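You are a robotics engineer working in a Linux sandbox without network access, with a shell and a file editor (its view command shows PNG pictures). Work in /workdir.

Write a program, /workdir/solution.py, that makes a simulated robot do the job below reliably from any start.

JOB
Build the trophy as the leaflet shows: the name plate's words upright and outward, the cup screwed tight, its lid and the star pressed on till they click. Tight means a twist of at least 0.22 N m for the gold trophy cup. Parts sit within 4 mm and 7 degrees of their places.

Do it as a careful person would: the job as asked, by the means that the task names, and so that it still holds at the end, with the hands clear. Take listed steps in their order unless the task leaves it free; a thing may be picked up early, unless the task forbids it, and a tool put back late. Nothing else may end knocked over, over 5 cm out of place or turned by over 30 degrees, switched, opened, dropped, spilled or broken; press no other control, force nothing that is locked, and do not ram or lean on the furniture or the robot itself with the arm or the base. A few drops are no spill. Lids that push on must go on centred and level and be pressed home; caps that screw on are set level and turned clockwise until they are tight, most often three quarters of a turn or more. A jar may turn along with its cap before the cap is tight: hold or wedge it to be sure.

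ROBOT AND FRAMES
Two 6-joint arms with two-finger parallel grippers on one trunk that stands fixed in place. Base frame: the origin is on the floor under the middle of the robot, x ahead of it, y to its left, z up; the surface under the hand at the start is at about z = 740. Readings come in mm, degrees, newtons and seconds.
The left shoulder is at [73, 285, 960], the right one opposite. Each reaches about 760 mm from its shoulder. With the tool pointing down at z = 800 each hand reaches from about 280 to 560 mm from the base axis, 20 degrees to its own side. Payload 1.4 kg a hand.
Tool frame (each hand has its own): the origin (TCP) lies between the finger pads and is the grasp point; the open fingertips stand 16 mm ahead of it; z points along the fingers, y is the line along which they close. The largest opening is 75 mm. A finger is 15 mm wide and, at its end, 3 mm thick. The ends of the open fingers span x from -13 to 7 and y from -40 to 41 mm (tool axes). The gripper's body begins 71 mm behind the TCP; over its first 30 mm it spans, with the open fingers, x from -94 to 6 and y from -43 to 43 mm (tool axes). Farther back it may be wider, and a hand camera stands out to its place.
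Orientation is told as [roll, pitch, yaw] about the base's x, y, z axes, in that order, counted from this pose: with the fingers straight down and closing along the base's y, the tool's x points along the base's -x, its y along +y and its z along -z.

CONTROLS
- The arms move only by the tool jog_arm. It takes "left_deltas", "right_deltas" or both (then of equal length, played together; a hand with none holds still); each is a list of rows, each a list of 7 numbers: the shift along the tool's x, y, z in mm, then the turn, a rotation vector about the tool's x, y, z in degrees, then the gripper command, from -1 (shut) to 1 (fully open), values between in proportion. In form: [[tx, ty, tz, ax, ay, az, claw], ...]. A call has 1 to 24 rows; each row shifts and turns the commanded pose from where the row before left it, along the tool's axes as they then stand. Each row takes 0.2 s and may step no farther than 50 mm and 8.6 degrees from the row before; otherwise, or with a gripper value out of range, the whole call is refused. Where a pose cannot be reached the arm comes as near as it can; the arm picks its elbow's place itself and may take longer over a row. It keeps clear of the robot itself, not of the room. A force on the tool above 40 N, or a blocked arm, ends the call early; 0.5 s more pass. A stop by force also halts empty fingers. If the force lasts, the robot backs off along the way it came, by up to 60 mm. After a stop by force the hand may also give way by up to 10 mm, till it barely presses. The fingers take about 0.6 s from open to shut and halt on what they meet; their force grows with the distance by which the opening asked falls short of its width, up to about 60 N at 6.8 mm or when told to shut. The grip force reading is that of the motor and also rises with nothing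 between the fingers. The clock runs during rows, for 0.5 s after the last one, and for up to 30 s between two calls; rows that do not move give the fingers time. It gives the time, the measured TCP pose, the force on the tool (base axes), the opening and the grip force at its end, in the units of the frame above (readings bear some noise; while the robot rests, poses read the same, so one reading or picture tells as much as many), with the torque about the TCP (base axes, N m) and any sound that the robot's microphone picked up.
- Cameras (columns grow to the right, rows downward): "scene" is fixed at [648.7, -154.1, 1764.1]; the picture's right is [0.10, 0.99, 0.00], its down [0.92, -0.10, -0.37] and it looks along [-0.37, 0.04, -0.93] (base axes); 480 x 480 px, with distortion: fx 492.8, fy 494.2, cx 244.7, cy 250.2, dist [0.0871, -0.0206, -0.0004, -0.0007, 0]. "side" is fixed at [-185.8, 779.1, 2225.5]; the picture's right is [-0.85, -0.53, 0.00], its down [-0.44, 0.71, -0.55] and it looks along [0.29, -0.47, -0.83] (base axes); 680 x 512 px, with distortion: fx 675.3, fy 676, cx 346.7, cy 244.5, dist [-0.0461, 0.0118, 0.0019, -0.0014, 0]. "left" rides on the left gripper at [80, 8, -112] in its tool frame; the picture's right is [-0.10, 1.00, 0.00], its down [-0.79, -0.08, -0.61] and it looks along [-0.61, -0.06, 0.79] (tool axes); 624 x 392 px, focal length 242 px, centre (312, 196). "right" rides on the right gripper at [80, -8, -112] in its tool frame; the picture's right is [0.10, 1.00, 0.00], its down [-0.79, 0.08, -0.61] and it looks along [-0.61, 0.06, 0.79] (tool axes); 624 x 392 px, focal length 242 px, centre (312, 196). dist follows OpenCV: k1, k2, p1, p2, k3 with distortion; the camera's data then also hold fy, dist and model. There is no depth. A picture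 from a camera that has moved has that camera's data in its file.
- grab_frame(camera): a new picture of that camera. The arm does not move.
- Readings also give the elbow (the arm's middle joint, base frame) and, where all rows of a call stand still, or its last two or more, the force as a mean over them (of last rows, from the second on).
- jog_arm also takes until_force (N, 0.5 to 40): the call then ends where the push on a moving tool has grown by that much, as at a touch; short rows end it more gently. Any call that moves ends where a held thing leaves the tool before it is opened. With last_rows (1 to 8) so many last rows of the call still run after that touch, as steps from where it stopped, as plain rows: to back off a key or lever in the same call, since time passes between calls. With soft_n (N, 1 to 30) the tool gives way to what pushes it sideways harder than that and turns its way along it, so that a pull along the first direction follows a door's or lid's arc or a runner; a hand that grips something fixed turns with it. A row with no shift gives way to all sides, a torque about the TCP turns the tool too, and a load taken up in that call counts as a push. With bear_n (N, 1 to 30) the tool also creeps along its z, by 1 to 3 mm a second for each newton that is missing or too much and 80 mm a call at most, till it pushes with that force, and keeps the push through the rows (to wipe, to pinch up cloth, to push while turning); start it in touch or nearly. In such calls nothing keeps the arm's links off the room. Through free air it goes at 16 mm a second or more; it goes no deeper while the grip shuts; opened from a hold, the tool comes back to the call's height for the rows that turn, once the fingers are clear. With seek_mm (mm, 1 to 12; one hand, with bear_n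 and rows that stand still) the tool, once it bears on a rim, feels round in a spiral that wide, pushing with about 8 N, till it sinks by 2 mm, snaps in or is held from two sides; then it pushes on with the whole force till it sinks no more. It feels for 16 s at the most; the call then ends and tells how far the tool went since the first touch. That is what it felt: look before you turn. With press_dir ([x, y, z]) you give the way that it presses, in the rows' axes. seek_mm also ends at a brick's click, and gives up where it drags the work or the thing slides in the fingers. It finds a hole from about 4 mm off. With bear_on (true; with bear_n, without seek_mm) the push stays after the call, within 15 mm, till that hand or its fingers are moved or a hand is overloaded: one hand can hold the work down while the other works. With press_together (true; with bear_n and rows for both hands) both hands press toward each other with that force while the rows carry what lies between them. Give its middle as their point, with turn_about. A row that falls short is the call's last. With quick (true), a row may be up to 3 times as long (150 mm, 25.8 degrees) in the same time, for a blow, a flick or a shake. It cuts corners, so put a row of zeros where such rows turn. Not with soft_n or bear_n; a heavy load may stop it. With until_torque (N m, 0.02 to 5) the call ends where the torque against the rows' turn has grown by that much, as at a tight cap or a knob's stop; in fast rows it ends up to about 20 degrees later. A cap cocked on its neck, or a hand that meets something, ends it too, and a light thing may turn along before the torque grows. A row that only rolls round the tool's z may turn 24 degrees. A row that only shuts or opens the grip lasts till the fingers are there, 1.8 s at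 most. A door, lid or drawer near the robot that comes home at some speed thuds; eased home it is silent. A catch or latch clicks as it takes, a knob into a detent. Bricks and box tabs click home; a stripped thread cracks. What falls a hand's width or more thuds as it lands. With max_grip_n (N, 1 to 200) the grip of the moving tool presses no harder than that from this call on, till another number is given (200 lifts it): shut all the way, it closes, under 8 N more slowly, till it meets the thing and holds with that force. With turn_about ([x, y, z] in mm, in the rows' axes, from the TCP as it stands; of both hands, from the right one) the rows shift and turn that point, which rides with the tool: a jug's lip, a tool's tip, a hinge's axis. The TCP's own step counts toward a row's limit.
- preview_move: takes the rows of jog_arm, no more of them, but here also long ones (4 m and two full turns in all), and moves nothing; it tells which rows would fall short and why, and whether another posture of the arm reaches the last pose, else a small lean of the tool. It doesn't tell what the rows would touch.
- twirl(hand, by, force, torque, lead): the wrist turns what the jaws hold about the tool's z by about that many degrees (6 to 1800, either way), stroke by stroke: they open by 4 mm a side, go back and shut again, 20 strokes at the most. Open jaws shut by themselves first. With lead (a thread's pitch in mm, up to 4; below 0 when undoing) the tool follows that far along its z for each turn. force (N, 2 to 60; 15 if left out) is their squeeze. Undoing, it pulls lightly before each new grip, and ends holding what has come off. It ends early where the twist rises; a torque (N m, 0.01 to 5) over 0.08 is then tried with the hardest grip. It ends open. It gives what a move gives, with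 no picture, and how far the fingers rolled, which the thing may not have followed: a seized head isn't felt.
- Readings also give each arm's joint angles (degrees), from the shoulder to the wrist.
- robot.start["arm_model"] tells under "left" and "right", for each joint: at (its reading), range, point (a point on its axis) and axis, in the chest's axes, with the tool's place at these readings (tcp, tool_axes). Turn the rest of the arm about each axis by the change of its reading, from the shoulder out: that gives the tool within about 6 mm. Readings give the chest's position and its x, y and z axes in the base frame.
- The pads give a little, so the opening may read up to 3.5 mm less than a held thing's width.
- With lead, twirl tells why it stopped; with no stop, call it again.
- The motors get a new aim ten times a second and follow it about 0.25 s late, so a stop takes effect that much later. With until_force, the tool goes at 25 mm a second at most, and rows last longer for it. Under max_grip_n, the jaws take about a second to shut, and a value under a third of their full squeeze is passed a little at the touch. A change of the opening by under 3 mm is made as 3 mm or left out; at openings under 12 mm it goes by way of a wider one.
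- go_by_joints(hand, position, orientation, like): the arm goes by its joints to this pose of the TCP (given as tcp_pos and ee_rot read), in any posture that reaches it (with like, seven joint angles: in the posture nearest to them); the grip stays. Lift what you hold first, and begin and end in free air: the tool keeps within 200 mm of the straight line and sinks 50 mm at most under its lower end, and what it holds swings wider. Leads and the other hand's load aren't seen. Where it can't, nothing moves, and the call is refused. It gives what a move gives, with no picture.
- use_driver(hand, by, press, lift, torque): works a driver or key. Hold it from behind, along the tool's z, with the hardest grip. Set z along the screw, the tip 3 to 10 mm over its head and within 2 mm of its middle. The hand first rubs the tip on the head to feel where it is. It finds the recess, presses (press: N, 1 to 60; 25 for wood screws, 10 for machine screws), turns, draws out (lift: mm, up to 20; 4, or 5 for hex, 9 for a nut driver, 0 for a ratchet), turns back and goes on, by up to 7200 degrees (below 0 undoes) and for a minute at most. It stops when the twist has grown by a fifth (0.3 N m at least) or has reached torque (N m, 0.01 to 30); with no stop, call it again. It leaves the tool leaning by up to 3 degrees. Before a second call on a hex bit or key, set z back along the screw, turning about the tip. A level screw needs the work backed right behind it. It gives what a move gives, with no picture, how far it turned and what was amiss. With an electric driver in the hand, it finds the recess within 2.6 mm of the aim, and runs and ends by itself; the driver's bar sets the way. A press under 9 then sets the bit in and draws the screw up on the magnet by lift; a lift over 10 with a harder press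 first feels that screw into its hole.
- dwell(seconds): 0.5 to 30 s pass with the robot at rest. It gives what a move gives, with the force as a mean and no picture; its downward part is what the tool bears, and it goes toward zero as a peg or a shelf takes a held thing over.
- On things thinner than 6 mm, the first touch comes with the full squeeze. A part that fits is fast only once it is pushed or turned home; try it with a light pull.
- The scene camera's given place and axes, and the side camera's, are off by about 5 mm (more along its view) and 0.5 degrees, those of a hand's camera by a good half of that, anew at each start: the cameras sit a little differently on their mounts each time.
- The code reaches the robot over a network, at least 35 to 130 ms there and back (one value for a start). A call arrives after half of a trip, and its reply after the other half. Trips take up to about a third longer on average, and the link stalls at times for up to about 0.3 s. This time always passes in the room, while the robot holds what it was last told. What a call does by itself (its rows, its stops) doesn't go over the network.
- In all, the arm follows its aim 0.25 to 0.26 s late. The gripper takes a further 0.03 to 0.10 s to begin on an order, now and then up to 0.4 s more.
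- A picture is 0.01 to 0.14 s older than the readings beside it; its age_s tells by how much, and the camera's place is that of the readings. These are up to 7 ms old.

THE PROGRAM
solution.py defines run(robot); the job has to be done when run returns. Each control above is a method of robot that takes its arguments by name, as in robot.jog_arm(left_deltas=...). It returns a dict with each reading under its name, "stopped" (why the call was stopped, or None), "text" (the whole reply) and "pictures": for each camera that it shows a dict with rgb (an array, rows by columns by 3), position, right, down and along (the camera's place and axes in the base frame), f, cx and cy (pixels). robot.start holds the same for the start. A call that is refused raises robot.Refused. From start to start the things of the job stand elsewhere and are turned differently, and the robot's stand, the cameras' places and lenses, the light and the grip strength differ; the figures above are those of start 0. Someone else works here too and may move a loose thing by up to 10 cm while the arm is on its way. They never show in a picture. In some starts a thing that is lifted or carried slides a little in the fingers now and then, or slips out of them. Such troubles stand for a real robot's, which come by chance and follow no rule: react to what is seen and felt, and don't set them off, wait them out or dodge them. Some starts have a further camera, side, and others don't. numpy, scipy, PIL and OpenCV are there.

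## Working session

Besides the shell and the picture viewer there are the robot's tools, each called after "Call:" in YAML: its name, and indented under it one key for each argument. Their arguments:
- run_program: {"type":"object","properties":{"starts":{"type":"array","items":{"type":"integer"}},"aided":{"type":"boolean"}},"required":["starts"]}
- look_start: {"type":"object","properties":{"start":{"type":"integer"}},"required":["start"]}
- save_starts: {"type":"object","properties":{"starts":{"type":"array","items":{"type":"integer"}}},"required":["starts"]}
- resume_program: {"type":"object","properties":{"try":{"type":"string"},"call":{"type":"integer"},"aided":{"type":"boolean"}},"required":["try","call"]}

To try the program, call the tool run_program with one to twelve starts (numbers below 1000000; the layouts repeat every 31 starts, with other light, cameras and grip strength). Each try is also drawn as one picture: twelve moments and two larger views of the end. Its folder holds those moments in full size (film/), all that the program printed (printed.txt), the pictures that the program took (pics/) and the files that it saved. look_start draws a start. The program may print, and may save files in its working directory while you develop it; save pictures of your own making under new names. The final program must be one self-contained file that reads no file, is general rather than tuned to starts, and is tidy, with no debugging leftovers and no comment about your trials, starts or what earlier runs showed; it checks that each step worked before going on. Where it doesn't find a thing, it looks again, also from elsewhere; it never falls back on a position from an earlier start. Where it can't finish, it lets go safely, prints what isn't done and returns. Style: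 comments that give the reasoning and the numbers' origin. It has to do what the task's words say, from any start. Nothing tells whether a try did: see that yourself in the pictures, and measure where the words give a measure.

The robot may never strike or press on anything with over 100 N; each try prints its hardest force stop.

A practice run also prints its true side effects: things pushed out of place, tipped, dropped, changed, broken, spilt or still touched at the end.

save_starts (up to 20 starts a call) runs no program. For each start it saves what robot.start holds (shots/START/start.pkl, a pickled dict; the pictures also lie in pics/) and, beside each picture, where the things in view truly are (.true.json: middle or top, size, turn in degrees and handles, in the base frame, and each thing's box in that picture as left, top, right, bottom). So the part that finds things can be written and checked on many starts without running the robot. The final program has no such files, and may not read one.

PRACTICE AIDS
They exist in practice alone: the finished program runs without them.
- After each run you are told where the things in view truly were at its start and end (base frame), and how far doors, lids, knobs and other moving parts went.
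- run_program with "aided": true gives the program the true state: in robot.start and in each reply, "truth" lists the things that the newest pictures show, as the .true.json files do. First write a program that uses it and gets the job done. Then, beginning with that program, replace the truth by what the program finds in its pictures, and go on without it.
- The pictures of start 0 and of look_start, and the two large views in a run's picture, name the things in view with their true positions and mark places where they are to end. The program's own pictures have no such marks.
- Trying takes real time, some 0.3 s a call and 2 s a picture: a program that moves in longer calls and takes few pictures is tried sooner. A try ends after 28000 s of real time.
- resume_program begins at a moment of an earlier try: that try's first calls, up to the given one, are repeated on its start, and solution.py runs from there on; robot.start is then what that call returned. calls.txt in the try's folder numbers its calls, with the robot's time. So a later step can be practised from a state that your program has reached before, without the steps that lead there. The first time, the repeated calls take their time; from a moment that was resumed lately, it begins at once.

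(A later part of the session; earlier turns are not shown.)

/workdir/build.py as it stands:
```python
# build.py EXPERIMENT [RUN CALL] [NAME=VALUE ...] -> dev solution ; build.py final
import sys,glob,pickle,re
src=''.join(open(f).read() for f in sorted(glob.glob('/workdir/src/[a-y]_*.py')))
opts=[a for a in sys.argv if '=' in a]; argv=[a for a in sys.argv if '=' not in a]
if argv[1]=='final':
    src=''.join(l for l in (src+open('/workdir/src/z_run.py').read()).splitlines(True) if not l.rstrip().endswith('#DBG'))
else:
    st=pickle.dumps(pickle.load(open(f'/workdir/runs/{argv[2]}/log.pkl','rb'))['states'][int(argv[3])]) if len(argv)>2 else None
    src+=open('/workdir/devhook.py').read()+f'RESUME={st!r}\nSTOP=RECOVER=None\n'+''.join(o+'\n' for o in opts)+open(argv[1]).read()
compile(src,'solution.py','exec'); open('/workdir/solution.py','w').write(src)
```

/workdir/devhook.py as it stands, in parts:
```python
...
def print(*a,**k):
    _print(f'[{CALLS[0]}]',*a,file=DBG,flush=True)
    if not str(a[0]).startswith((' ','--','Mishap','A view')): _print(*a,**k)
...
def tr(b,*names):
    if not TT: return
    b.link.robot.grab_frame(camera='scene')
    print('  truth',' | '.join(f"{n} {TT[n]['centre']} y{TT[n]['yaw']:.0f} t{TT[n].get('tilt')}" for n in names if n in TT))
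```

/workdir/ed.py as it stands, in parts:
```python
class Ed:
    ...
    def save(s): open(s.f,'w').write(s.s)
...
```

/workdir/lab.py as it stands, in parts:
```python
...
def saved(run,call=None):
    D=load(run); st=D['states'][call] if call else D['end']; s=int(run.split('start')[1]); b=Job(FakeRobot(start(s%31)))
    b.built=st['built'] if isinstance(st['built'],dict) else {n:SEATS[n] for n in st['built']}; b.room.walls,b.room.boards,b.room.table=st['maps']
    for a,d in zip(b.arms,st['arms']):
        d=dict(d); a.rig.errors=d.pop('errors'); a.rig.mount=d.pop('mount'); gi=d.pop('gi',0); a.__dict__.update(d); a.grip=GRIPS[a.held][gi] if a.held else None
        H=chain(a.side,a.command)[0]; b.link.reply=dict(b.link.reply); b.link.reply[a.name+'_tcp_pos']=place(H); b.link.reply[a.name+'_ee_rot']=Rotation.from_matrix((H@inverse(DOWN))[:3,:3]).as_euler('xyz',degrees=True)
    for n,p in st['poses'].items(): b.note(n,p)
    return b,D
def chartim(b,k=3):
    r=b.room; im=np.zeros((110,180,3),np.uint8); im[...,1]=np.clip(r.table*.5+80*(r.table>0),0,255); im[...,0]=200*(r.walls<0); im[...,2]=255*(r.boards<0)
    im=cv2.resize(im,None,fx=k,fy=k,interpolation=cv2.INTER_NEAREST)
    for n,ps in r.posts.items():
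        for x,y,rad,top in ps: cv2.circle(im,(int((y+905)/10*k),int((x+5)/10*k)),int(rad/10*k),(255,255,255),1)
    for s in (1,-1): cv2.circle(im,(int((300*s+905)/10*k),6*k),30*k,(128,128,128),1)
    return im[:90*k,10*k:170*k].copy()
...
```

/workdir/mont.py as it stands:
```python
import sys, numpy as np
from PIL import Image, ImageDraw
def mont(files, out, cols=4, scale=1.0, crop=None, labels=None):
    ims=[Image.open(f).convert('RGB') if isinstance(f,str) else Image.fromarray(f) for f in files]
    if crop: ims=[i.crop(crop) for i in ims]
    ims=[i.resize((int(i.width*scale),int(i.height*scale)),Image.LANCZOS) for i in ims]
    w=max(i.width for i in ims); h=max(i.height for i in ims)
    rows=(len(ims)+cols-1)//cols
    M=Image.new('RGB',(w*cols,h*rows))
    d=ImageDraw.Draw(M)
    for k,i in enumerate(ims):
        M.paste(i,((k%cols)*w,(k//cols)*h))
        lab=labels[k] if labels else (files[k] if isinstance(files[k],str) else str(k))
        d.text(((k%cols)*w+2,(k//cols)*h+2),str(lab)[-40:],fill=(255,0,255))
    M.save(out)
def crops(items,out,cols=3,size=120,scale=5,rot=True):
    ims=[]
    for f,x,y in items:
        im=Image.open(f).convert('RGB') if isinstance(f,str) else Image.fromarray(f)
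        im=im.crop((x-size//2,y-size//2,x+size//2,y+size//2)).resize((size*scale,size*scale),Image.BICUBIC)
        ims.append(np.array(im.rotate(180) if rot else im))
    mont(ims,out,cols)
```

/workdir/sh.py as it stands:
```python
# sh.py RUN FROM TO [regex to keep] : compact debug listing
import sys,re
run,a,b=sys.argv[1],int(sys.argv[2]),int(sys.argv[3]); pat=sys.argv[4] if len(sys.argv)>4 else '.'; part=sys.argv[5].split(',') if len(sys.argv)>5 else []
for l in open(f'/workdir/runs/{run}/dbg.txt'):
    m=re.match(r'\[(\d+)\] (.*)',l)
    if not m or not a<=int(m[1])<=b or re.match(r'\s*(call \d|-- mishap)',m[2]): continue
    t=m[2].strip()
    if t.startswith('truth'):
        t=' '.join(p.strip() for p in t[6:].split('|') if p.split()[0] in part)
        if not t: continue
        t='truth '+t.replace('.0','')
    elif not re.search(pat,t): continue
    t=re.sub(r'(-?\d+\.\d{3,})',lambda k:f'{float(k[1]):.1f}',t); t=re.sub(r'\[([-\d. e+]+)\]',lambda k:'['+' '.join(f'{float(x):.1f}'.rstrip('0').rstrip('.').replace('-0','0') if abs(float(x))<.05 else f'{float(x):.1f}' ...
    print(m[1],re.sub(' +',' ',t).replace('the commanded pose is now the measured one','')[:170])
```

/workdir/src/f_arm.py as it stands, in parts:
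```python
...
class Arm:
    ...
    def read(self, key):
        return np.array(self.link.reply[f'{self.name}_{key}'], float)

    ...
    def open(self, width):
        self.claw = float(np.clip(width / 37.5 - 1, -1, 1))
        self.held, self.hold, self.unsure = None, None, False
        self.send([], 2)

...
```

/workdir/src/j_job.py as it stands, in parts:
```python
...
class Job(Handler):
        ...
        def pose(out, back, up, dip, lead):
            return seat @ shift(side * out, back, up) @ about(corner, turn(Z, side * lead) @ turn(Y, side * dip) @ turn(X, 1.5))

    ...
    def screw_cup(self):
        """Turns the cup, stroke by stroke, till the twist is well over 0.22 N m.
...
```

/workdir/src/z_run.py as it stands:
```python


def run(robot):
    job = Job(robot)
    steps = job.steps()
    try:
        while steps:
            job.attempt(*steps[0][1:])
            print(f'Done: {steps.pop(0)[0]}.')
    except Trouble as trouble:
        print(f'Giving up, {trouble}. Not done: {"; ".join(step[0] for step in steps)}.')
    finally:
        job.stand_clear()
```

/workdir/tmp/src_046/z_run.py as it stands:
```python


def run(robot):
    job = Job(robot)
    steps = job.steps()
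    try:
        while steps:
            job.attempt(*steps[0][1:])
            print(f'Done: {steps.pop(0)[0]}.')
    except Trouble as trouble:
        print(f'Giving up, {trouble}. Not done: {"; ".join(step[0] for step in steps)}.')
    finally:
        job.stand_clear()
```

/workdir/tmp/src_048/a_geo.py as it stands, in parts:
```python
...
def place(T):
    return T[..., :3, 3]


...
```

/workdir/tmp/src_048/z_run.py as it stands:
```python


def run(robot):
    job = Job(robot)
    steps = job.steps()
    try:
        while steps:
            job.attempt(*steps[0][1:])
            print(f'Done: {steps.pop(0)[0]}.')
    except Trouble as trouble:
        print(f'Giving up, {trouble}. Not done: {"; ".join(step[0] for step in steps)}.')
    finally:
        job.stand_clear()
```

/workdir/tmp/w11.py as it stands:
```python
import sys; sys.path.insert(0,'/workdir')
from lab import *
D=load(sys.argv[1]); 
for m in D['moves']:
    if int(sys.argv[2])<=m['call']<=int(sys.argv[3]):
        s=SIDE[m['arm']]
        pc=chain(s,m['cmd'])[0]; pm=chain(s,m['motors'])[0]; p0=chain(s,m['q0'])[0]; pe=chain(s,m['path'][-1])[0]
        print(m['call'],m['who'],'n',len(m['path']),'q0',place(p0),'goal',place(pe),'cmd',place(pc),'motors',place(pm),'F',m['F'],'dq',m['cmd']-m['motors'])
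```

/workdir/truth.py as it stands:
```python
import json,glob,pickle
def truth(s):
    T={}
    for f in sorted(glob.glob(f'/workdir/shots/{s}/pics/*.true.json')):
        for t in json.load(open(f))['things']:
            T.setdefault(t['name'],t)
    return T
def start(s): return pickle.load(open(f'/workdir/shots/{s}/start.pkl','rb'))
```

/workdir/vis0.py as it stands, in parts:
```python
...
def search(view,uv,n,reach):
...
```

```bash
cd /workdir && python sh.py 051_start13 56 100 'Mishap|move|sight base' base | head; cat > x9.py <<'E'
def experiment(b):
    line=Arm.line
    def spy(a,*g,**k):
        line(a,*g,**k)
        if CALLS[0]>RESUME_AT+100: tr(b,'base','cup'); print('   hand',place(a.pose),a.pose[:3,2],a.q)
    Arm.line=spy
    b.screw_cup(); tr(b,'base','cup')
E
python build.py x9.py 051_start13 429 RESUME_AT=429; python - <<'E'
import glob,re,numpy as np
for d in sorted(glob.glob('/workdir/runs/05[01]_start*')):
    T=[float(m[1]) for m in re.finditer(r'twist \d+ (\S+)',open(d+'/dbg.txt').read())]
    if T: print(d[-11:],len(T),np.median(T[:12]),np.round(np.percentile(T[:36],[0,100]),2),T[-9:])
E
```

```text
58 sight base 0.85 0.77 [-1 0.8 -1.8] [0 0.1 -0.1]
77 sight base 0.52 0.61 [10.9 1.7 0.8] [0 0 -0.7]
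93 sight base 0.19 0.16 [-5.1 3.5 -4.2] [0.1 0.1 -0.2]
93 sight base 0.28 0.33 [21.2 -12.5 3.8] [0 0 2.3]
93 Mishap: the base is not where it was.
94 truth base [410, -112, 824] y-152 t0
050_start18 55 0.055 [0.02 0.11] [0.04, 0.13, 0.1, 0.09, 0.14, 0.2, 0.26, 0.36, 0.42]
050_start19 57 0.06 [-0.03  0.14] [0.08, 0.1, 0.14, 0.14, 0.23, 0.23, 0.34, 0.7, 0.75]
050_start20 55 0.05 [-0.02  0.1 ] [0.06, 0.08, 0.07, 0.12, 0.15, 0.16, 0.24, 0.37, 0.37]
050_start21 58 0.06 [0.   0.09] [0.19, 0.1, 0.24, 0.23, 0.28, 0.28, 0.35, 0.69, 0.67]
050_start22 56 0.06 [0.01 0.09] [0.04, 0.09, 0.1, 0.18, 0.22, 0.24, 0.3, 0.48, 0.57]
050_start23 50 0.04 [-0.04  0.09] [0.02, -0.01, 0.02, 0.07, 0.04, 0.08, 0.08, 0.4, 0.49]
050_start24 56 0.06 [0.02 0.09] [0.09, 0.1, 0.12, 0.15, 0.16, 0.26, 0.36, 0.42, 0.59]
050_start25 57 0.060000000000000005 [0.01 0.11] [0.09, 0.15, 0.15, 0.2, 0.28, 0.24, 0.29, 0.61, 0.59]
050_start26 57 0.045 [0.  0.1] [0.05, 0.12, 0.12, 0.16, 0.16, 0.24, 0.23, 0.61, 0.66]
051_start13 78 0.035 [-0.01  0.1 ] [0.35, 0.46, 0.48, 0.65, 0.61, 0.75, 0.6, 0.67, 0.68]
051_start16 56 0.055 [-0.01  0.08] [0.08, 0.03, 0.12, 0.12, 0.17, 0.2, 0.31, 0.38, 0.6]
051_start17 50 0.04 [0.   0.09] [0.0, 0.07, 0.08, 0.08, 0.04, 0.05, 0.11, 0.37, 0.68]
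051_start21 58 0.07 [-0.01  0.1 ] [0.06, 0.13, 0.21, 0.19, 0.25, 0.29, 0.34, 0.68, 0.52]
051_start25 56 0.065 [-0.01  0.12] [0.11, 0.05, 0.14, 0.16, 0.2, 0.19, 0.23, 0.45, 0.73]
/051_start7 56 0.04 [-0.01  0.1 ] [0.1, 0.12, 0.12, 0.11, 0.17, 0.19, 0.31, 0.36, 0.69]
/051_start9 51 0.055 [-0.02  0.11] [0.08, 0.05, 0.07, 0.02, 0.1, 0.05, 0.31, 0.61, 0.7]
```

Call:
resume_program:
  try: "051_start13"
  call: 429
  aided: true

```text
start 13: the program ran to its end; ended at 1020 s after 187 calls; force stops 0; side effects: none; picture: runs/052_start13/film.png
truly, at the start (base frame, mm): trophy base middle [587.0, 61.0, 824.0], turned -32.0 degrees; silver name plate middle [577.0, 260.0, 763.0], turned -88.0 degrees; white marble drum middle [483.0, 336.0, 749.0], turned 107.0 degrees; gold column dish middle [548.0, -61.0, 746.0], turned 89.0 degrees; blue column middle [475.0, 133.0, 775.0], turned 23.0 degrees; silver column top middle [560.0, -187.0, 748.0], turned -173.0 degrees; gold cup stem middle [351.0, 108.0, 754.0], turned 27.0 degrees; gold trophy cup middle [388.0, -242.0, 769.0], turned 19.0 degrees; gold cup lid middle [572.0, -286.0, 755.0], turned -120.0 degrees; red star middle [677.0, 272.0, 746.0], turned -20.0 degrees
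truly, at the end (base frame, mm): trophy base middle [382.0, -430.0, 824.0], turned 114.0 degrees; silver name plate middle [423.0, -411.0, 764.0], turned 114.0 degrees; white marble drum middle [380.0, -431.0, 779.0], turned -51.0 degrees; gold column dish middle [380.0, -431.0, 794.0], turned -10.0 degrees; blue column middle [380.0, -431.0, 827.0], turned -129.0 degrees; silver column top middle [380.0, -431.0, 863.0], turned 94.0 degrees; gold cup stem middle [379.0, -431.0, 885.0], turned -99.0 degrees; gold trophy cup middle [380.0, -431.0, 928.0], turned 89.0 degrees; gold cup lid middle [572.0, -286.0, 755.0], turned -120.0 degrees; red star middle [677.0, 272.0, 746.0], turned -20.0 degrees; parts stand middle [577.0, 235.0, 747.0], turned -88.0 degrees
```

```bash
cd /workdir && python sh.py 052_start13 570 620 'twist|hand' base,cup | cut -c1-150
```

```text
573 truth base [379, -411, 824] y142 t0 cup [377, -413, 929] y-6 t0
573 hand [369.5 -415.9 962.2] [0 0 -1] [-12.8 13.3 94.6 72 89.7 -88.9]
581 truth base [379, -411, 824] y142 t0 cup [377, -413, 929] y-36 t0
581 hand [371.4 -415.4 957.2] [0 0 -1] [-14.1 18.3 89.1 72.4 89 -60.9]
581 twist 1470 0.02 1.1 [-0.7 -0.1 15.6] [0.1 0.9 -2.8]
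583 truth base [379, -411, 824] y142 t0 cup [377, -413, 929] y-65 t0
583 hand [370 -413.8 957.1] [0 0 -1] [-16.2 21.4 85 73.2 89.4 -33.5]
583 twist 1500 0.12 1.4 [-1.6 1.2 15.6] [-0.5 1.1 -2.9]
585 truth base [379, -411, 824] y142 t0 cup [377, -413, 929] y-95 t0
585 hand [369.9 -412.1 957.1] [0 0 -1] [-19 23.2 82.5 74.2 89.9 -6.5]
585 twist 1530 0.17 1.3 [0 1.4 16.4] [-0.6 1.1 -2.8]
587 truth base [379, -411, 824] y141 t0 cup [377, -413, 929] y-124 t0
587 hand [370.9 -410.6 957] [0 0 -1] [-22 22 84 73.3 90.2 20]
587 twist 1560 0.17 1.6 [0.7 2.4 15.7] [-0.4 1.3 -3]
589 truth base [379, -418, 825] y135 t0 cup [377, -420, 929] y-154 t0
589 hand [372.5 -415.5 957] [0 0 -1] [-25.1 19.1 87.8 71.7 91.1 47.2]
589 twist 1590 0.16 1.8 [5.3 -0.9 17.1] [-0.2 -4.5 -3]
591 truth base [378, -424, 825] y129 t1 cup [374, -424, 929] y176 t1
591 hand [371.8 -418.9 957.3] [0 -0.1 -1] [-26.8 14.8 93.3 70.6 92.2 75.5]
591 twist 1620 0.18 2.0 [2.8 -1.6 17.4] [-2.5 -7.9 -2.7]
596 truth base [379, -425, 824] y129 t0 cup [377, -427, 928] y176 t0
596 hand [370.1 -416.4 961.8] [0 0 -1] [-13 12.8 95.2 71.3 89.4 -89.3]
599 truth base [379, -425, 824] y129 t0 cup [377, -427, 928] y176 t0
599 hand [369 -431 961.3] [0 0 -1] [-15.3 13.5 94.5 71.5 89.7 -91.6]
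606 truth base [379, -423, 825] y127 t0 cup [378, -425, 929] y147 t0
606 hand [371.7 -428 956] [0 0 -1] [-15.8 18.9 88.6 72.3 89.3 -64.3]
606 twist 1650 0.28 2.5 [-2.9 1.9 13.8] [0.2 2 -2.5]
608 truth base [382, -425, 824] y120 t0 cup [380, -427, 928] y119 t0
608 hand [372.7 -427.6 955.6] [0 0 -1] [-17.8 22.5 83.7 73.2 89.6 -37.4]
608 twist 1680 0.38 3.4 [0.2 -0.6 17] [2 1 -2.9]
610 truth base [382, -430, 824] y114 t0 cup [380, -431, 928] y89 t0
610 hand [372.5 -429.5 955.4] [0 0 -1] [-21 24.4 81.1 73.7 90 -11.2]
610 twist 1710 0.47 4.1 [-0.2 -0.3 16.4] [1.9 -2.5 -3.2]
615 truth base [382, -430, 824] y114 t0 cup [380, -431, 928] y89 t0
615 hand [371.1 -429.1 995.1] [0 0 -1] [-21 24.2 72.3 82.4 90.1 -10.9]
616 truth base [382, -430, 824] y114 t0 cup [380, -431, 928] y89 t0
```

```bash
cd /workdir && sed -n 60,120p lab.py; python tmp/w11.py 051_start13 598 613
```

```text
    st=start(s); vs=[View(st['pictures']['scene'])]*2
    b.room.chart(vs)
    return b,T
def saved(run,call=None):
    D=load(run); st=D['states'][call] if call else D['end']; s=int(run.split('start')[1]); b=Job(FakeRobot(start(s%31)))
    b.built=st['built'] if isinstance(st['built'],dict) else {n:SEATS[n] for n in st['built']}; b.room.walls,b.room.boards,b.room.table=st['maps']
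    for a,d in zip(b.arms,st['arms']):
        d=dict(d); a.rig.errors=d.pop('errors'); a.rig.mount=d.pop('mount'); gi=d.pop('gi',0); a.__dict__.update(d); a.grip=GRIPS[a.held][gi] if a.held else None
        H=chain(a.side,a.command)[0]; b.link.reply=dict(b.link.reply); b.link.reply[a.name+'_tcp_pos']=place(H); b.link.reply[a.name+'_ee_rot']=Rotation.from_matrix((H@inverse(DOWN))[:3,:3]).as_euler('xyz',degrees=True)
    for n,p in st['poses'].items(): b.note(n,p)
    return b,D
def chartim(b,k=3):
    r=b.room; im=np.zeros((110,180,3),np.uint8); im[...,1]=np.clip(r.table*.5+80*(r.table>0),0,255); im[...,0]=200*(r.walls<0); im[...,2]=255*(r.boards<0)
    im=cv2.resize(im,None,fx=k,fy=k,interpolation=cv2.INTER_NEAREST)
    for n,ps in r.posts.items():
        for x,y,rad,top in ps: cv2.circle(im,(int((y+905)/10*k),int((x+5)/10*k)),int(rad/10*k),(255,255,255),1)
    for s in (1,-1): cv2.circle(im,(int((300*s+905)/10*k),6*k),30*k,(128,128,128),1)
    return im[:90*k,10*k:170*k].copy()
def lview(b,e):
    """View of a log entry, posed by the run's final calibration"""
    arm=next(a for a in b.arms if a.name==e['cam']); v=View(e['g']['pictures'][e['cam']],arm.table_hue); v.reading=e['q']; v.pose=arm.rig.camera(e['q'])
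    v.cover=(fingers(e['r'][arm.name+'_opening'],1)+PALM).moved(v.pose@inverse(arm.rig.mount)); v.paint(v.cover,v.labels,colour=UNSEEN); v.tool=v.pose@inverse(arm.rig.mount); v.arm=arm
    return v
def hands(D): return [e for e in D['log'] if e['cam']!='scene']
598 swing n 24 q0 [ 84.4  -86.53 965.07] goal [ 317.3   400.05 1069.14] cmd [ 313.03  400.4  1070.46] motors [ 315.5  401.8 1069.9] F [ 0.5 -0.6  1.2] dq [-0.15 -0.52  0.27  0.27 -0.3   0.33]
599 swing n 11 q0 [ 314.65 -402.33 1066.11] goal [ 317.13 -181.46  976.15] cmd [ 317.01 -177.7   974.73] motors [ 316.7 -179.4  975.9] F [-2.  0. -1.] dq [ 0.27  0.72 -0.52  0.34 -0.13 -0.4 ]
603 swing n 28 q0 [ 317.06 -180.19  975.99] goal [ 182.07 -552.94  976.13] cmd [ 170.5 -541.2 1144.7] motors [ 170.6 -540.8 1145.1] F [1.  0.6 1.8] dq [-0.13  0.01  0.1  -0.11 -0.12 -0.02]
604 swing n 21 q0 [ 171.32 -540.4  1145.17] goal [ 485.13 -452.61  988.81] cmd [ 488.43 -448.21  980.45] motors [ 487.3 -448.2  989. ] F [ 0.5 -0.4  0.2] dq [ 0.06  1.04  0.22 -0.37 -0.01 -0.14]
606 swing n 10 q0 [ 486.88 -449.38  989.15] goal [ 314.19 -401.98 1066.14] cmd [ 309.68 -402.93 1066.06] motors [ 313.8 -401.7 1066. ] F [ 0.1 -0.3 -1.3] dq [-0.43 -0.27  0.09  0.64  0.26  0.14]
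607 swing n 11 q0 [ 315.55  401.13 1069.31] goal [325.64 193.41 977.07] cmd [325.66 189.44 976.72] motors [327.3 192.  976. ] F [-1.5  0.8 -1.1] dq [ 0.36  0.46 -0.62  0.78 -0.35  0.2 ]
609 swing n 11 q0 [327.62 192.82 976.09] goal [142.25 111.38 995.9 ] cmd [141.15 114.34 998.38] motors [142.6 113.5 994. ] F [ 0.7 -1.3  0.5] dq [ 0.55 -0.35 -0.65  0.92  0.51  0.66]
612 swing n 11 q0 [142.77 113.56 993.93] goal [-43.42  34.18 977.06] cmd [ 50.   52.1 982.8] motors [ 50.   52.1 982.8] F [ 0.7 -0.4  0.3] dq [0. 0. 0. 0. 0. 0.]
613 swing n 13 q0 [ 50.66  52.08 982.88] goal [ 245.59 -128.84  966.86] cmd [ 248.94 -133.51  965.23] motors [ 245.4 -133.8  967.6] F [-1.4  1.9  0. ] dq [-0.53  0.02  0.62 -0.92 -0.39 -0.16]
```

```bash
cd /workdir && cat > tmp/w15.py <<'E'
import sys; sys.path.insert(0,'/workdir')
from lab import *
from PIL import Image
b,D=saved('051_start13',429)
ims=[e['g']['pictures'][e['cam']]['rgb'] for e in D['log'] if e['call'] in (600,605,630)]
ch=chartim(b,4); print(ch.shape, list(D['log'][0]['g'].keys()))
st=start(13); print(st['pictures'].keys())
top=np.hstack(ims[:2]); low=np.zeros((512,top.shape[1],3),np.uint8); low[:ch.shape[0],:ch.shape[1]]=ch
if 'side' in st['pictures']: s=st['pictures']['side']['rgb']; low[:,640:640+608]=s[:,:608]
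Image.fromarray(np.vstack([top,low])).save('tmp/o.png')
E
python tmp/w15.py; ls runs/051_start13/film | head -20
```

```text
(360, 640, 3) ['stopped', 'text', 'taken', 'truth', 'pictures']
dict_keys(['scene', 'right', 'left', 'side'])
00_0s.png
01_71s.png
02_158s.png
03_295s.png
04_567s.png
05_778s.png
06_1057s.png
07_1266s.png
08_1348s.png
09_1433s.png
10_1461s.png
11_1470s.png
```

View /workdir/tmp/o.png

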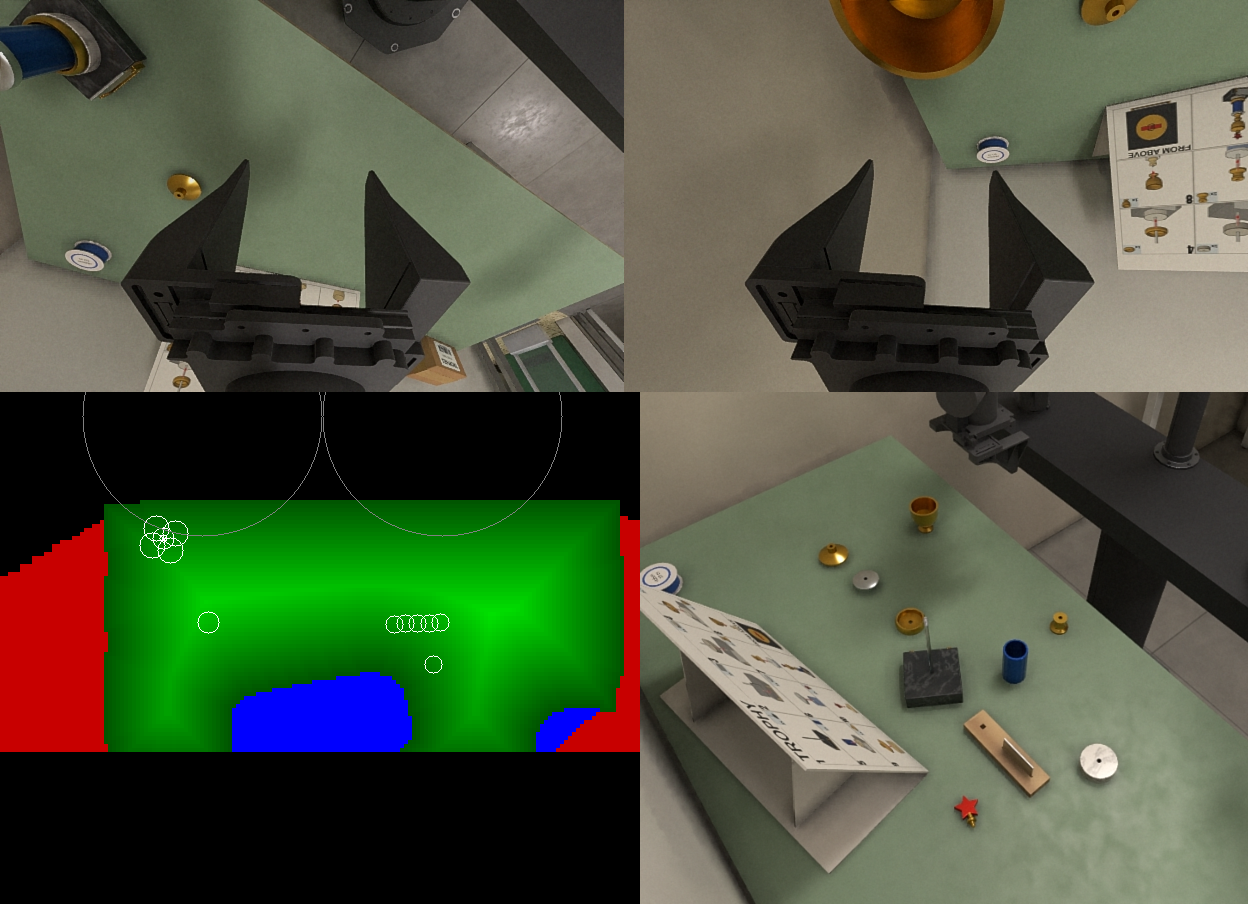

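```bash
cd /workdir && cat > tmp/w16.py <<'E'
import glob,re
n=0
for d in sorted(glob.glob('/workdir/runs/0[45]*_start*')):
    try: L=open(d+'/dbg.txt').read().split('\n')
    except: continue
    full=any('kit found' in l for l in L); n+=full
    part=None; out=[]
    for i,l in enumerate(L):
        m=re.match(r'\[(\d+)\]\s+shut (\w+)',l)
        if m: part=m[2]; c0=int(m[1])
        if 'Mishap' in l and 'held thing left' in l:
            t=next((x for x in L[i:i+4] if 'truth' in x),'')
            t=' '.join(p.strip() for p in t.split('truth')[-1].split('|') if p.split() and p.split()[0]==part)
            out.append(f"{l.split()[0]}+{int(l.split()[0][1:-1])-c0} {L[i+1].split()[-1].split('>')[-6]} {t or part}".replace('.0',''))
    if out: print(d.split('/')[-1],full,' ; '.join(out))
print(n)
E
python tmp/w16.py; grep -h "other" runs/0{48,50,51}_start*/dbg.txt -A1 | grep -B1 "hold" | python -c "
import sys,re
L=[l for l in sys.stdin if l.strip()!='--']
for a,b in zip(L[::2],L[1::2]):
    m=re.search(r'hold (\w+) (\S+) \[(.*?)\] \[(.*?)\]',b)
    if m and (abs(float(m[4].split()[1]))>5 or float(m[2])<.5): print(a.split()[0],a.split()[2],a.split()[3],m[1],m[2],m[3],m[4])
"
```

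```text
041_start0 False [615]+20 place_star star ; [759]+105 bring star
046_start3 True [673]+43 park star [570, -158, 746] y-120 t95
046_start4 True [512]+4 bring lid [337, 6, 755] y5 t0
047_start3 False [715]+75 retreat star [490, 46, 746] y-145 t95 ; [780]+12 right_star star [487, -147, 746] y66 t95
048_start10 True [662]+13 right_star star [373, 12, 746] y161 t95 ; [730]+11 right_star star [390, 33, 754] y-34 t72
[106] 0.67 0.73 plate 0.73  4.58 -0.44 -4.08 -0.03 12.16  0.03
[111] 0.64 0.71 plate 0.71   7.05  -0.99 -11.88  0.05 18.44 -0.13
[272] 0.53 0.65 top 0.65  3.78 -1.48 -3.81  0.   31.27 -0.01
[289] 0.52 0.6 top 0.6 -4.67  1.24  4.95   0.04 -31.75  -0.05
[291] 0.56 0.78 top 0.78  1.26 -0.96  0.46  0.02 33.97 -0.03Traceback (most recent call last):
  File "/workdir/tmp/w16.py", line 14, in <module>
    out.append(f"{l.split()[0]}+{int(l.split()[0][1:-1])-c0} {L[i+1].split()[-1].split('>')[-6]} {t or part}".replace('.0',''))
                                                              ~~~~~~~~~~~~~~~~~~~~~~~~~~~~~^^^^
IndexError: list index out of range
```

```bash
cd /workdir && sed -i "s/{L\[i+1\].split()\[-1\].split('>')\[-6\]} //" tmp/w16.py && python tmp/w16.py | cut -c1-330; grep -h "before\|leant\|corner\|  both\|  home" runs/0{46,48,50,51}_start*/dbg.txt | python -c "
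import sys,re
row=''
for l in sys.stdin:
    w=l.split()[1]; v=re.search(r'\[([^\]]*)\]',l[l.index(w):])[1].split()
    if w=='before': print(row); row=''
    row+=f' {w[0]} '+' '.join(f'{float(x):5.1f}' for x in v)
print(row)"
```

```text
041_start0 False [615]+20 star ; [759]+105 star
046_start3 True [673]+43 star [570, -158, 746] y-120 t95
046_start4 True [512]+4 lid [337, 6, 755] y5 t0
047_start3 False [715]+75 star [490, 46, 746] y-145 t95 ; [780]+12 star [487, -147, 746] y66 t95
048_start10 True [662]+13 star [373, 12, 746] y161 t95 ; [730]+11 star [390, 33, 754] y-34 t72
048_start11 True [672]+43 star [259, -318, 746] y104 t95 ; [750]+11 star [502, -425, 746] y-90 t95 ; [851]+11 star [503, -418, 746] y120 t95
048_start12 True [1102]+893 column
048_start15 True [927]+13 star [497, -403, 746] y47 t95 ; [989]+11 star [507, -410, 746] y-69 t95 ; [1209]+11 star [493, -403, 746] y-138 t94 ; [1271]+11 star [499, -402, 746] y93 t95
048_start7 True [1094]+11 star [398, -585, 746] y85 t95 ; [1581]+4 star [389, -367, 746] y96 t95
051_start25 True [70]+4 base [422, 42, 824] y113 t0
051_start26 True [190]+4 drum [324, -4, 749] y-180 t0 ; [297]+4 column [578, 104, 760] y68 t90
051_start7 True [69]+4 base [412, -78, 824] y-147 t0 ; [109]+4 base [337, -90, 824] y-157 t0 ; [332]+4 top [504, -250, 748] y-157 t0
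36

 b  -2.3  -4.7  21.9 l  -1.9  -0.8  19.1 c   0.3  -0.7  15.1 b  -1.4  -1.9   8.0 h  -1.4  -1.5   1.9
 b  -2.4  -4.6  21.8 l  -2.8   2.1  21.6 c  -0.5   2.7  14.7 b  -1.6   3.4  11.1 h  -1.9   3.4   0.6
 b  -2.2  -4.2  22.3 l  -2.3  -0.5  19.7 c   0.2  -0.5  13.5 b  -0.6  -0.9   7.5 h  -1.3  -0.4   0.5
 b  -1.7  -5.0  20.8 l  -1.5   0.0  19.6 c   0.3   0.2  14.3 b  -0.3  -1.0   6.5 h  -0.1  -0.3   1.1
 b  -2.6  -4.6  20.2 l  -3.7   1.1  19.9 c   0.6   0.5  12.3 b  -0.4   1.0   8.6 h  -1.1   0.9   1.6
 b  -2.3  -5.2  21.7 l  -1.1  -0.4  19.2 c   0.3  -1.0  12.8 b  -0.4  -0.9   7.5 h  -1.1  -0.5   0.3
 b  -2.4  -4.3  20.3 l  -3.5   0.7  20.5 c   0.6   1.1  13.8 b  -0.4   0.1   8.3 h  -0.8   0.7   1.7
 b  -2.4  -4.4  20.8 l  -1.7  -0.7  19.8 c   0.6  -1.1  13.4 b   0.5  -1.1   7.8 h   0.8  -0.8   1.3
 b  -2.7  -3.8  21.8 l  -2.1  -1.8  18.6 c   0.0  -1.6  14.7 b  -0.6  -2.1   7.6 h  -1.3  -2.4   2.5
 b  -2.4  -4.9  21.9 l  -2.5   0.5  19.8 c   0.6   0.7  12.9 b  -0.5   0.3   7.4 h  -0.9   0.3   0.9
 b  -2.5  -5.1  22.7 l  -2.5  -1.2  18.9 c   1.2  -1.8  12.9 b   0.4  -1.4   7.9 h   1.0  -1.3   0.8
 b  -2.4  -3.1  21.9 l  -3.4   0.7  20.1 c   0.4   0.9  14.9 b  -0.7   0.8   9.0 h  -1.2   1.1   2.5
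 b  -2.8  -4.1  21.4 l  -2.3   1.9  22.4 c   0.7   2.6  16.2 b  -1.8   3.0  12.6
 b  -2.3  -4.0  22.3 l  -5.0   2.4  22.0 c  -0.8   3.1  20.5 b   1.7  -1.2  15.2
 b  -1.9  -3.7  22.1 l  -0.5   1.1  22.2 c   6.0   2.5  14.9 b   4.6   2.1  11.4 h   5.5   2.6  12.7
 b  -1.7  -5.4  19.1 l  -0.7  -5.0  15.0 c   0.0  -4.5  13.4 b  -3.7   1.0  15.5
 b  -0.8  -4.4  21.4 l  -0.9   1.5  18.7 c  -0.1   1.9  17.2 b   0.1   5.7  16.5
 b  -2.7  -3.6  21.0 l  -4.0   1.9  19.3 c  -3.7   5.0  17.0 b  -6.5   6.4  13.8
 b  -1.2  -3.8  22.4 l  -0.5   1.9  21.0 c   7.7   2.8  13.5 b  10.3   2.1   6.0 h  13.4   2.8   1.2
 b  -2.6  -4.9  22.3 l  -2.1  -0.3  20.2 c   0.8  -0.1  14.1 b   0.3  -0.9   6.3 h   0.3  -0.3   1.1
 b  -2.3  -4.9  20.8 l  -2.4   0.3  19.1 c   0.6   0.3  12.5 b  -0.4  -0.2   7.7 h  -1.2   0.7   0.5
 b  -2.2  -3.9  22.3 l  -3.0  -0.9  19.8 c   1.2  -1.1  12.7 b   0.5  -1.6   7.1 h   0.2  -1.3   0.7
 b  -2.3  -4.5  21.5 l  -1.1  -1.4  20.0 c   1.2   1.3  16.3
 b  -2.7  -3.3  22.1 l  -2.3   0.3  21.5 c   0.3  -0.6  12.8 b  -1.2  -0.5   9.3 h  -1.0  -0.5   1.7
 b  -2.7  -4.4  21.1 l  -3.0   0.7  20.5 c  -0.0   1.2  13.8 b   0.1  -0.3   6.6 h   0.1   0.3   0.6
 b  -2.7  -4.2  23.4 l  -1.6   0.7  21.4 c   0.5   0.0  13.4 b  -0.3   0.2  10.2 h  -0.1   0.2   1.3
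 b  -2.2  -4.0  22.7 l  -3.0   1.1  23.2 c   1.4   1.5  18.6
 b  -3.0  -4.2  23.1 l  -2.5   1.4  22.9 c   0.6   1.6  13.8 b   0.8  -1.0  13.3
 b  -2.5  -4.0  22.6 l  -3.1   1.4  22.7 c   0.7   1.6  19.2
 b  -3.7  -3.7  22.7 l  -4.6   1.1  20.9 c  -0.0   1.8  11.7 b   0.5  -1.8  11.7 h   0.3  -0.7   0.8
 b  -2.4  -3.6  23.1 l  -1.6   0.4  20.1 c   1.1   0.9  14.9 b  -0.2  -0.3   7.3 h   0.2  -0.1   0.2
 b  -2.6  -4.2  22.3 l  -1.6  -1.0  19.1 c   0.7  -1.3  13.4 b  -0.0  -1.5   8.6 h   0.4  -0.9   1.4
 b  -2.6  -3.9  22.1 l  -2.1   0.3  21.0 c   0.5  -0.4  13.2 b  -0.1  -0.3   6.9 h  -0.3   0.1  -0.0
 b  -2.4  -5.0  22.1 l  -2.3  -0.4  21.2 c   0.5  -0.7  14.2 b   0.1  -0.7   8.1 h  -0.5  -0.6   0.8
 b  -2.0  -4.5  23.1 l  -0.7  -3.1  19.2 c   0.1   0.7  16.3
 b  -2.6  -3.0  21.6 l  -4.2  -0.3  20.6 c   0.3  -0.3  13.8 b  -0.6  -1.0   8.5 h  -1.4  -0.7   1.1
 b  -2.5  -3.9  21.6 l  -1.7   0.3  22.1 c   0.4  -0.3  13.8 b  -0.5  -0.6   8.7 h  -0.9  -0.0   2.1
 b  -2.1  -4.8  23.1 l  -2.6   0.3  20.6 c   1.8  -0.3  13.9 b   0.8  -0.2  10.2 h   1.2   0.3   0.8
 b  -2.7  -3.1  22.4 l  -3.2  -0.2  20.3 c   0.4  -0.6  13.5 b  -0.3  -1.0   7.4 h  -0.8  -0.3   0.6
 b  -2.0  -3.6  22.0 l  -1.6   1.1  21.7 c   0.1  -0.3  13.6 b  -0.5   0.3   9.1 h  -0.1  -0.0   1.1
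 b  -2.5  -4.4  21.8 l  -2.3   0.4  20.5 c   0.6   1.6  14.2 b  -0.0   0.7   7.3 h  -0.3   0.9   0.4
 b  -2.3  -3.9  22.8 l  -2.5  -0.3  20.1 c   0.4   1.6  15.8 b  -0.9   0.6   8.0 h  -0.9   0.7   0.7
 b  -2.2  -5.0  22.0 l  -2.1  -0.7  19.9 c   0.5   0.2  14.4 b  -0.1  -0.9   8.0 h  -0.6  -0.5   1.1
 b  -2.5  -4.5  22.5 l  -1.7  -0.6  20.2 c   0.5  -0.6  13.2 b  -0.2  -1.1   6.9 h  -0.1  -0.4   1.4
```

```bash
cd /workdir && for a in "051_start7 56 70" "051_start7 95 110" "051_start7 322 333" "051_start25 56 71" "051_start26 180 191" "051_start26 285 298" "050_start25 56 72" "048_start7 56 72"; do echo == $a; python sh.py $a 'shut|hold|move|bring ' ; done; grep -h "held thing left" runs/051_start{7,25,26}/dbg.txt | grep call | cut -c1-330
```

```text
== 051_start7 56 70
65 shut base 5.0 [0.1 0 1.7] [0 -0.1 0.3]
67 hold base 0.52 [-1.6 0.5 5.1] [0.1 0.1 0.3] 5.0
69 insert_plate>turn_base_for_plate>move>set_down>travel>swing>_traced>follow>send
== 051_start7 95 110
105 shut base 5.0 [0.7 0.2 0.5] [0.1 0 0.1]
107 hold base 0.48 [-0.7 -2.7 3] [0.2 -0.1 0.2] 5.0
109 insert_plate>turn_base_for_plate>move>set_down>travel>swing>_traced>follow>send
== 051_start7 322 333
328 shut top 46.2 [-1.5 0.4 -0.6] [0.1 0.3 0.8]
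330 hold top 0.87 [-0.8 0 -0.2] [0 -0.3 0] 46.2
== 051_start25 56 71
66 shut base 5.2 [-1.6 0.3 1.2] [-0.1 0.1 0.1]
68 hold base 0.55 [-3.1 0.2 6.7] [-0.1 -0.5 0.1] 5.2
70 insert_plate>turn_base_for_plate>move>set_down>travel>swing>_traced>follow>send
== 051_start26 180 191
186 shut drum 53.8 [0.6 0.7 2.1] [0 0 0]
188 hold drum 0.83 [-0.7 0.2 -0.2] [-0.1 -0.5 0] 53.8
== 051_start26 285 298
293 shut column 38.3 [2.5 -0.2 1.6] [0 -0.3 0.1]
295 hold column 0.82 [0.8 0 -0.1] [0 0.1 0] 38.3
297 thread>bring>relay>lay>move>set_down>travel>swing>_traced>follow>send
== 050_start25 56 72
65 shut base 5.2 [-0.9 0.9 -0.7] [0.3 0.1 -0.2]
67 hold base 0.55 [-2.8 -0.9 7] [0.1 -0.3 0] 5.2
71 hold base 0.58 [1.1 0.8 3.3] [-0.2 -0.3 -0.1] 5.2
== 048_start7 56 72
64 shut base 5.0 [0.5 0.1 -0.8] [0 0 -0.2]
66 hold base 0.48 0.53 [0.4 -2.6 2.7] [0.5 0.3 0] 5.0
69 hold base 0.53 0.56 [-0.2 -0.2 0.2] [0.2 -0.3 0.1] 5.0
[68]    call 68 ['stopped in row 11 (right hand): the held thing left the tool; the commanded pose is now the measured one']
[108]    call 108 ['stopped in row 11 (right hand): the held thing left the tool; the commanded pose is now the measured one']
[331]    call 331 ['heard: thud', 'stopped in row 20 (right hand): the held thing left the tool; the commanded pose is now the measured one']
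[69]    call 69 ['stopped in row 24 (left hand): the held thing left the tool; the commanded pose is now the measured one']
[189]    call 189 ['stopped in row 6 (right hand): the held thing left the tool; the commanded pose is now the measured one']
[296]    call 296 ['stopped in row 13 (left hand): the held thing left the tool; the commanded pose is now the measured one']
```

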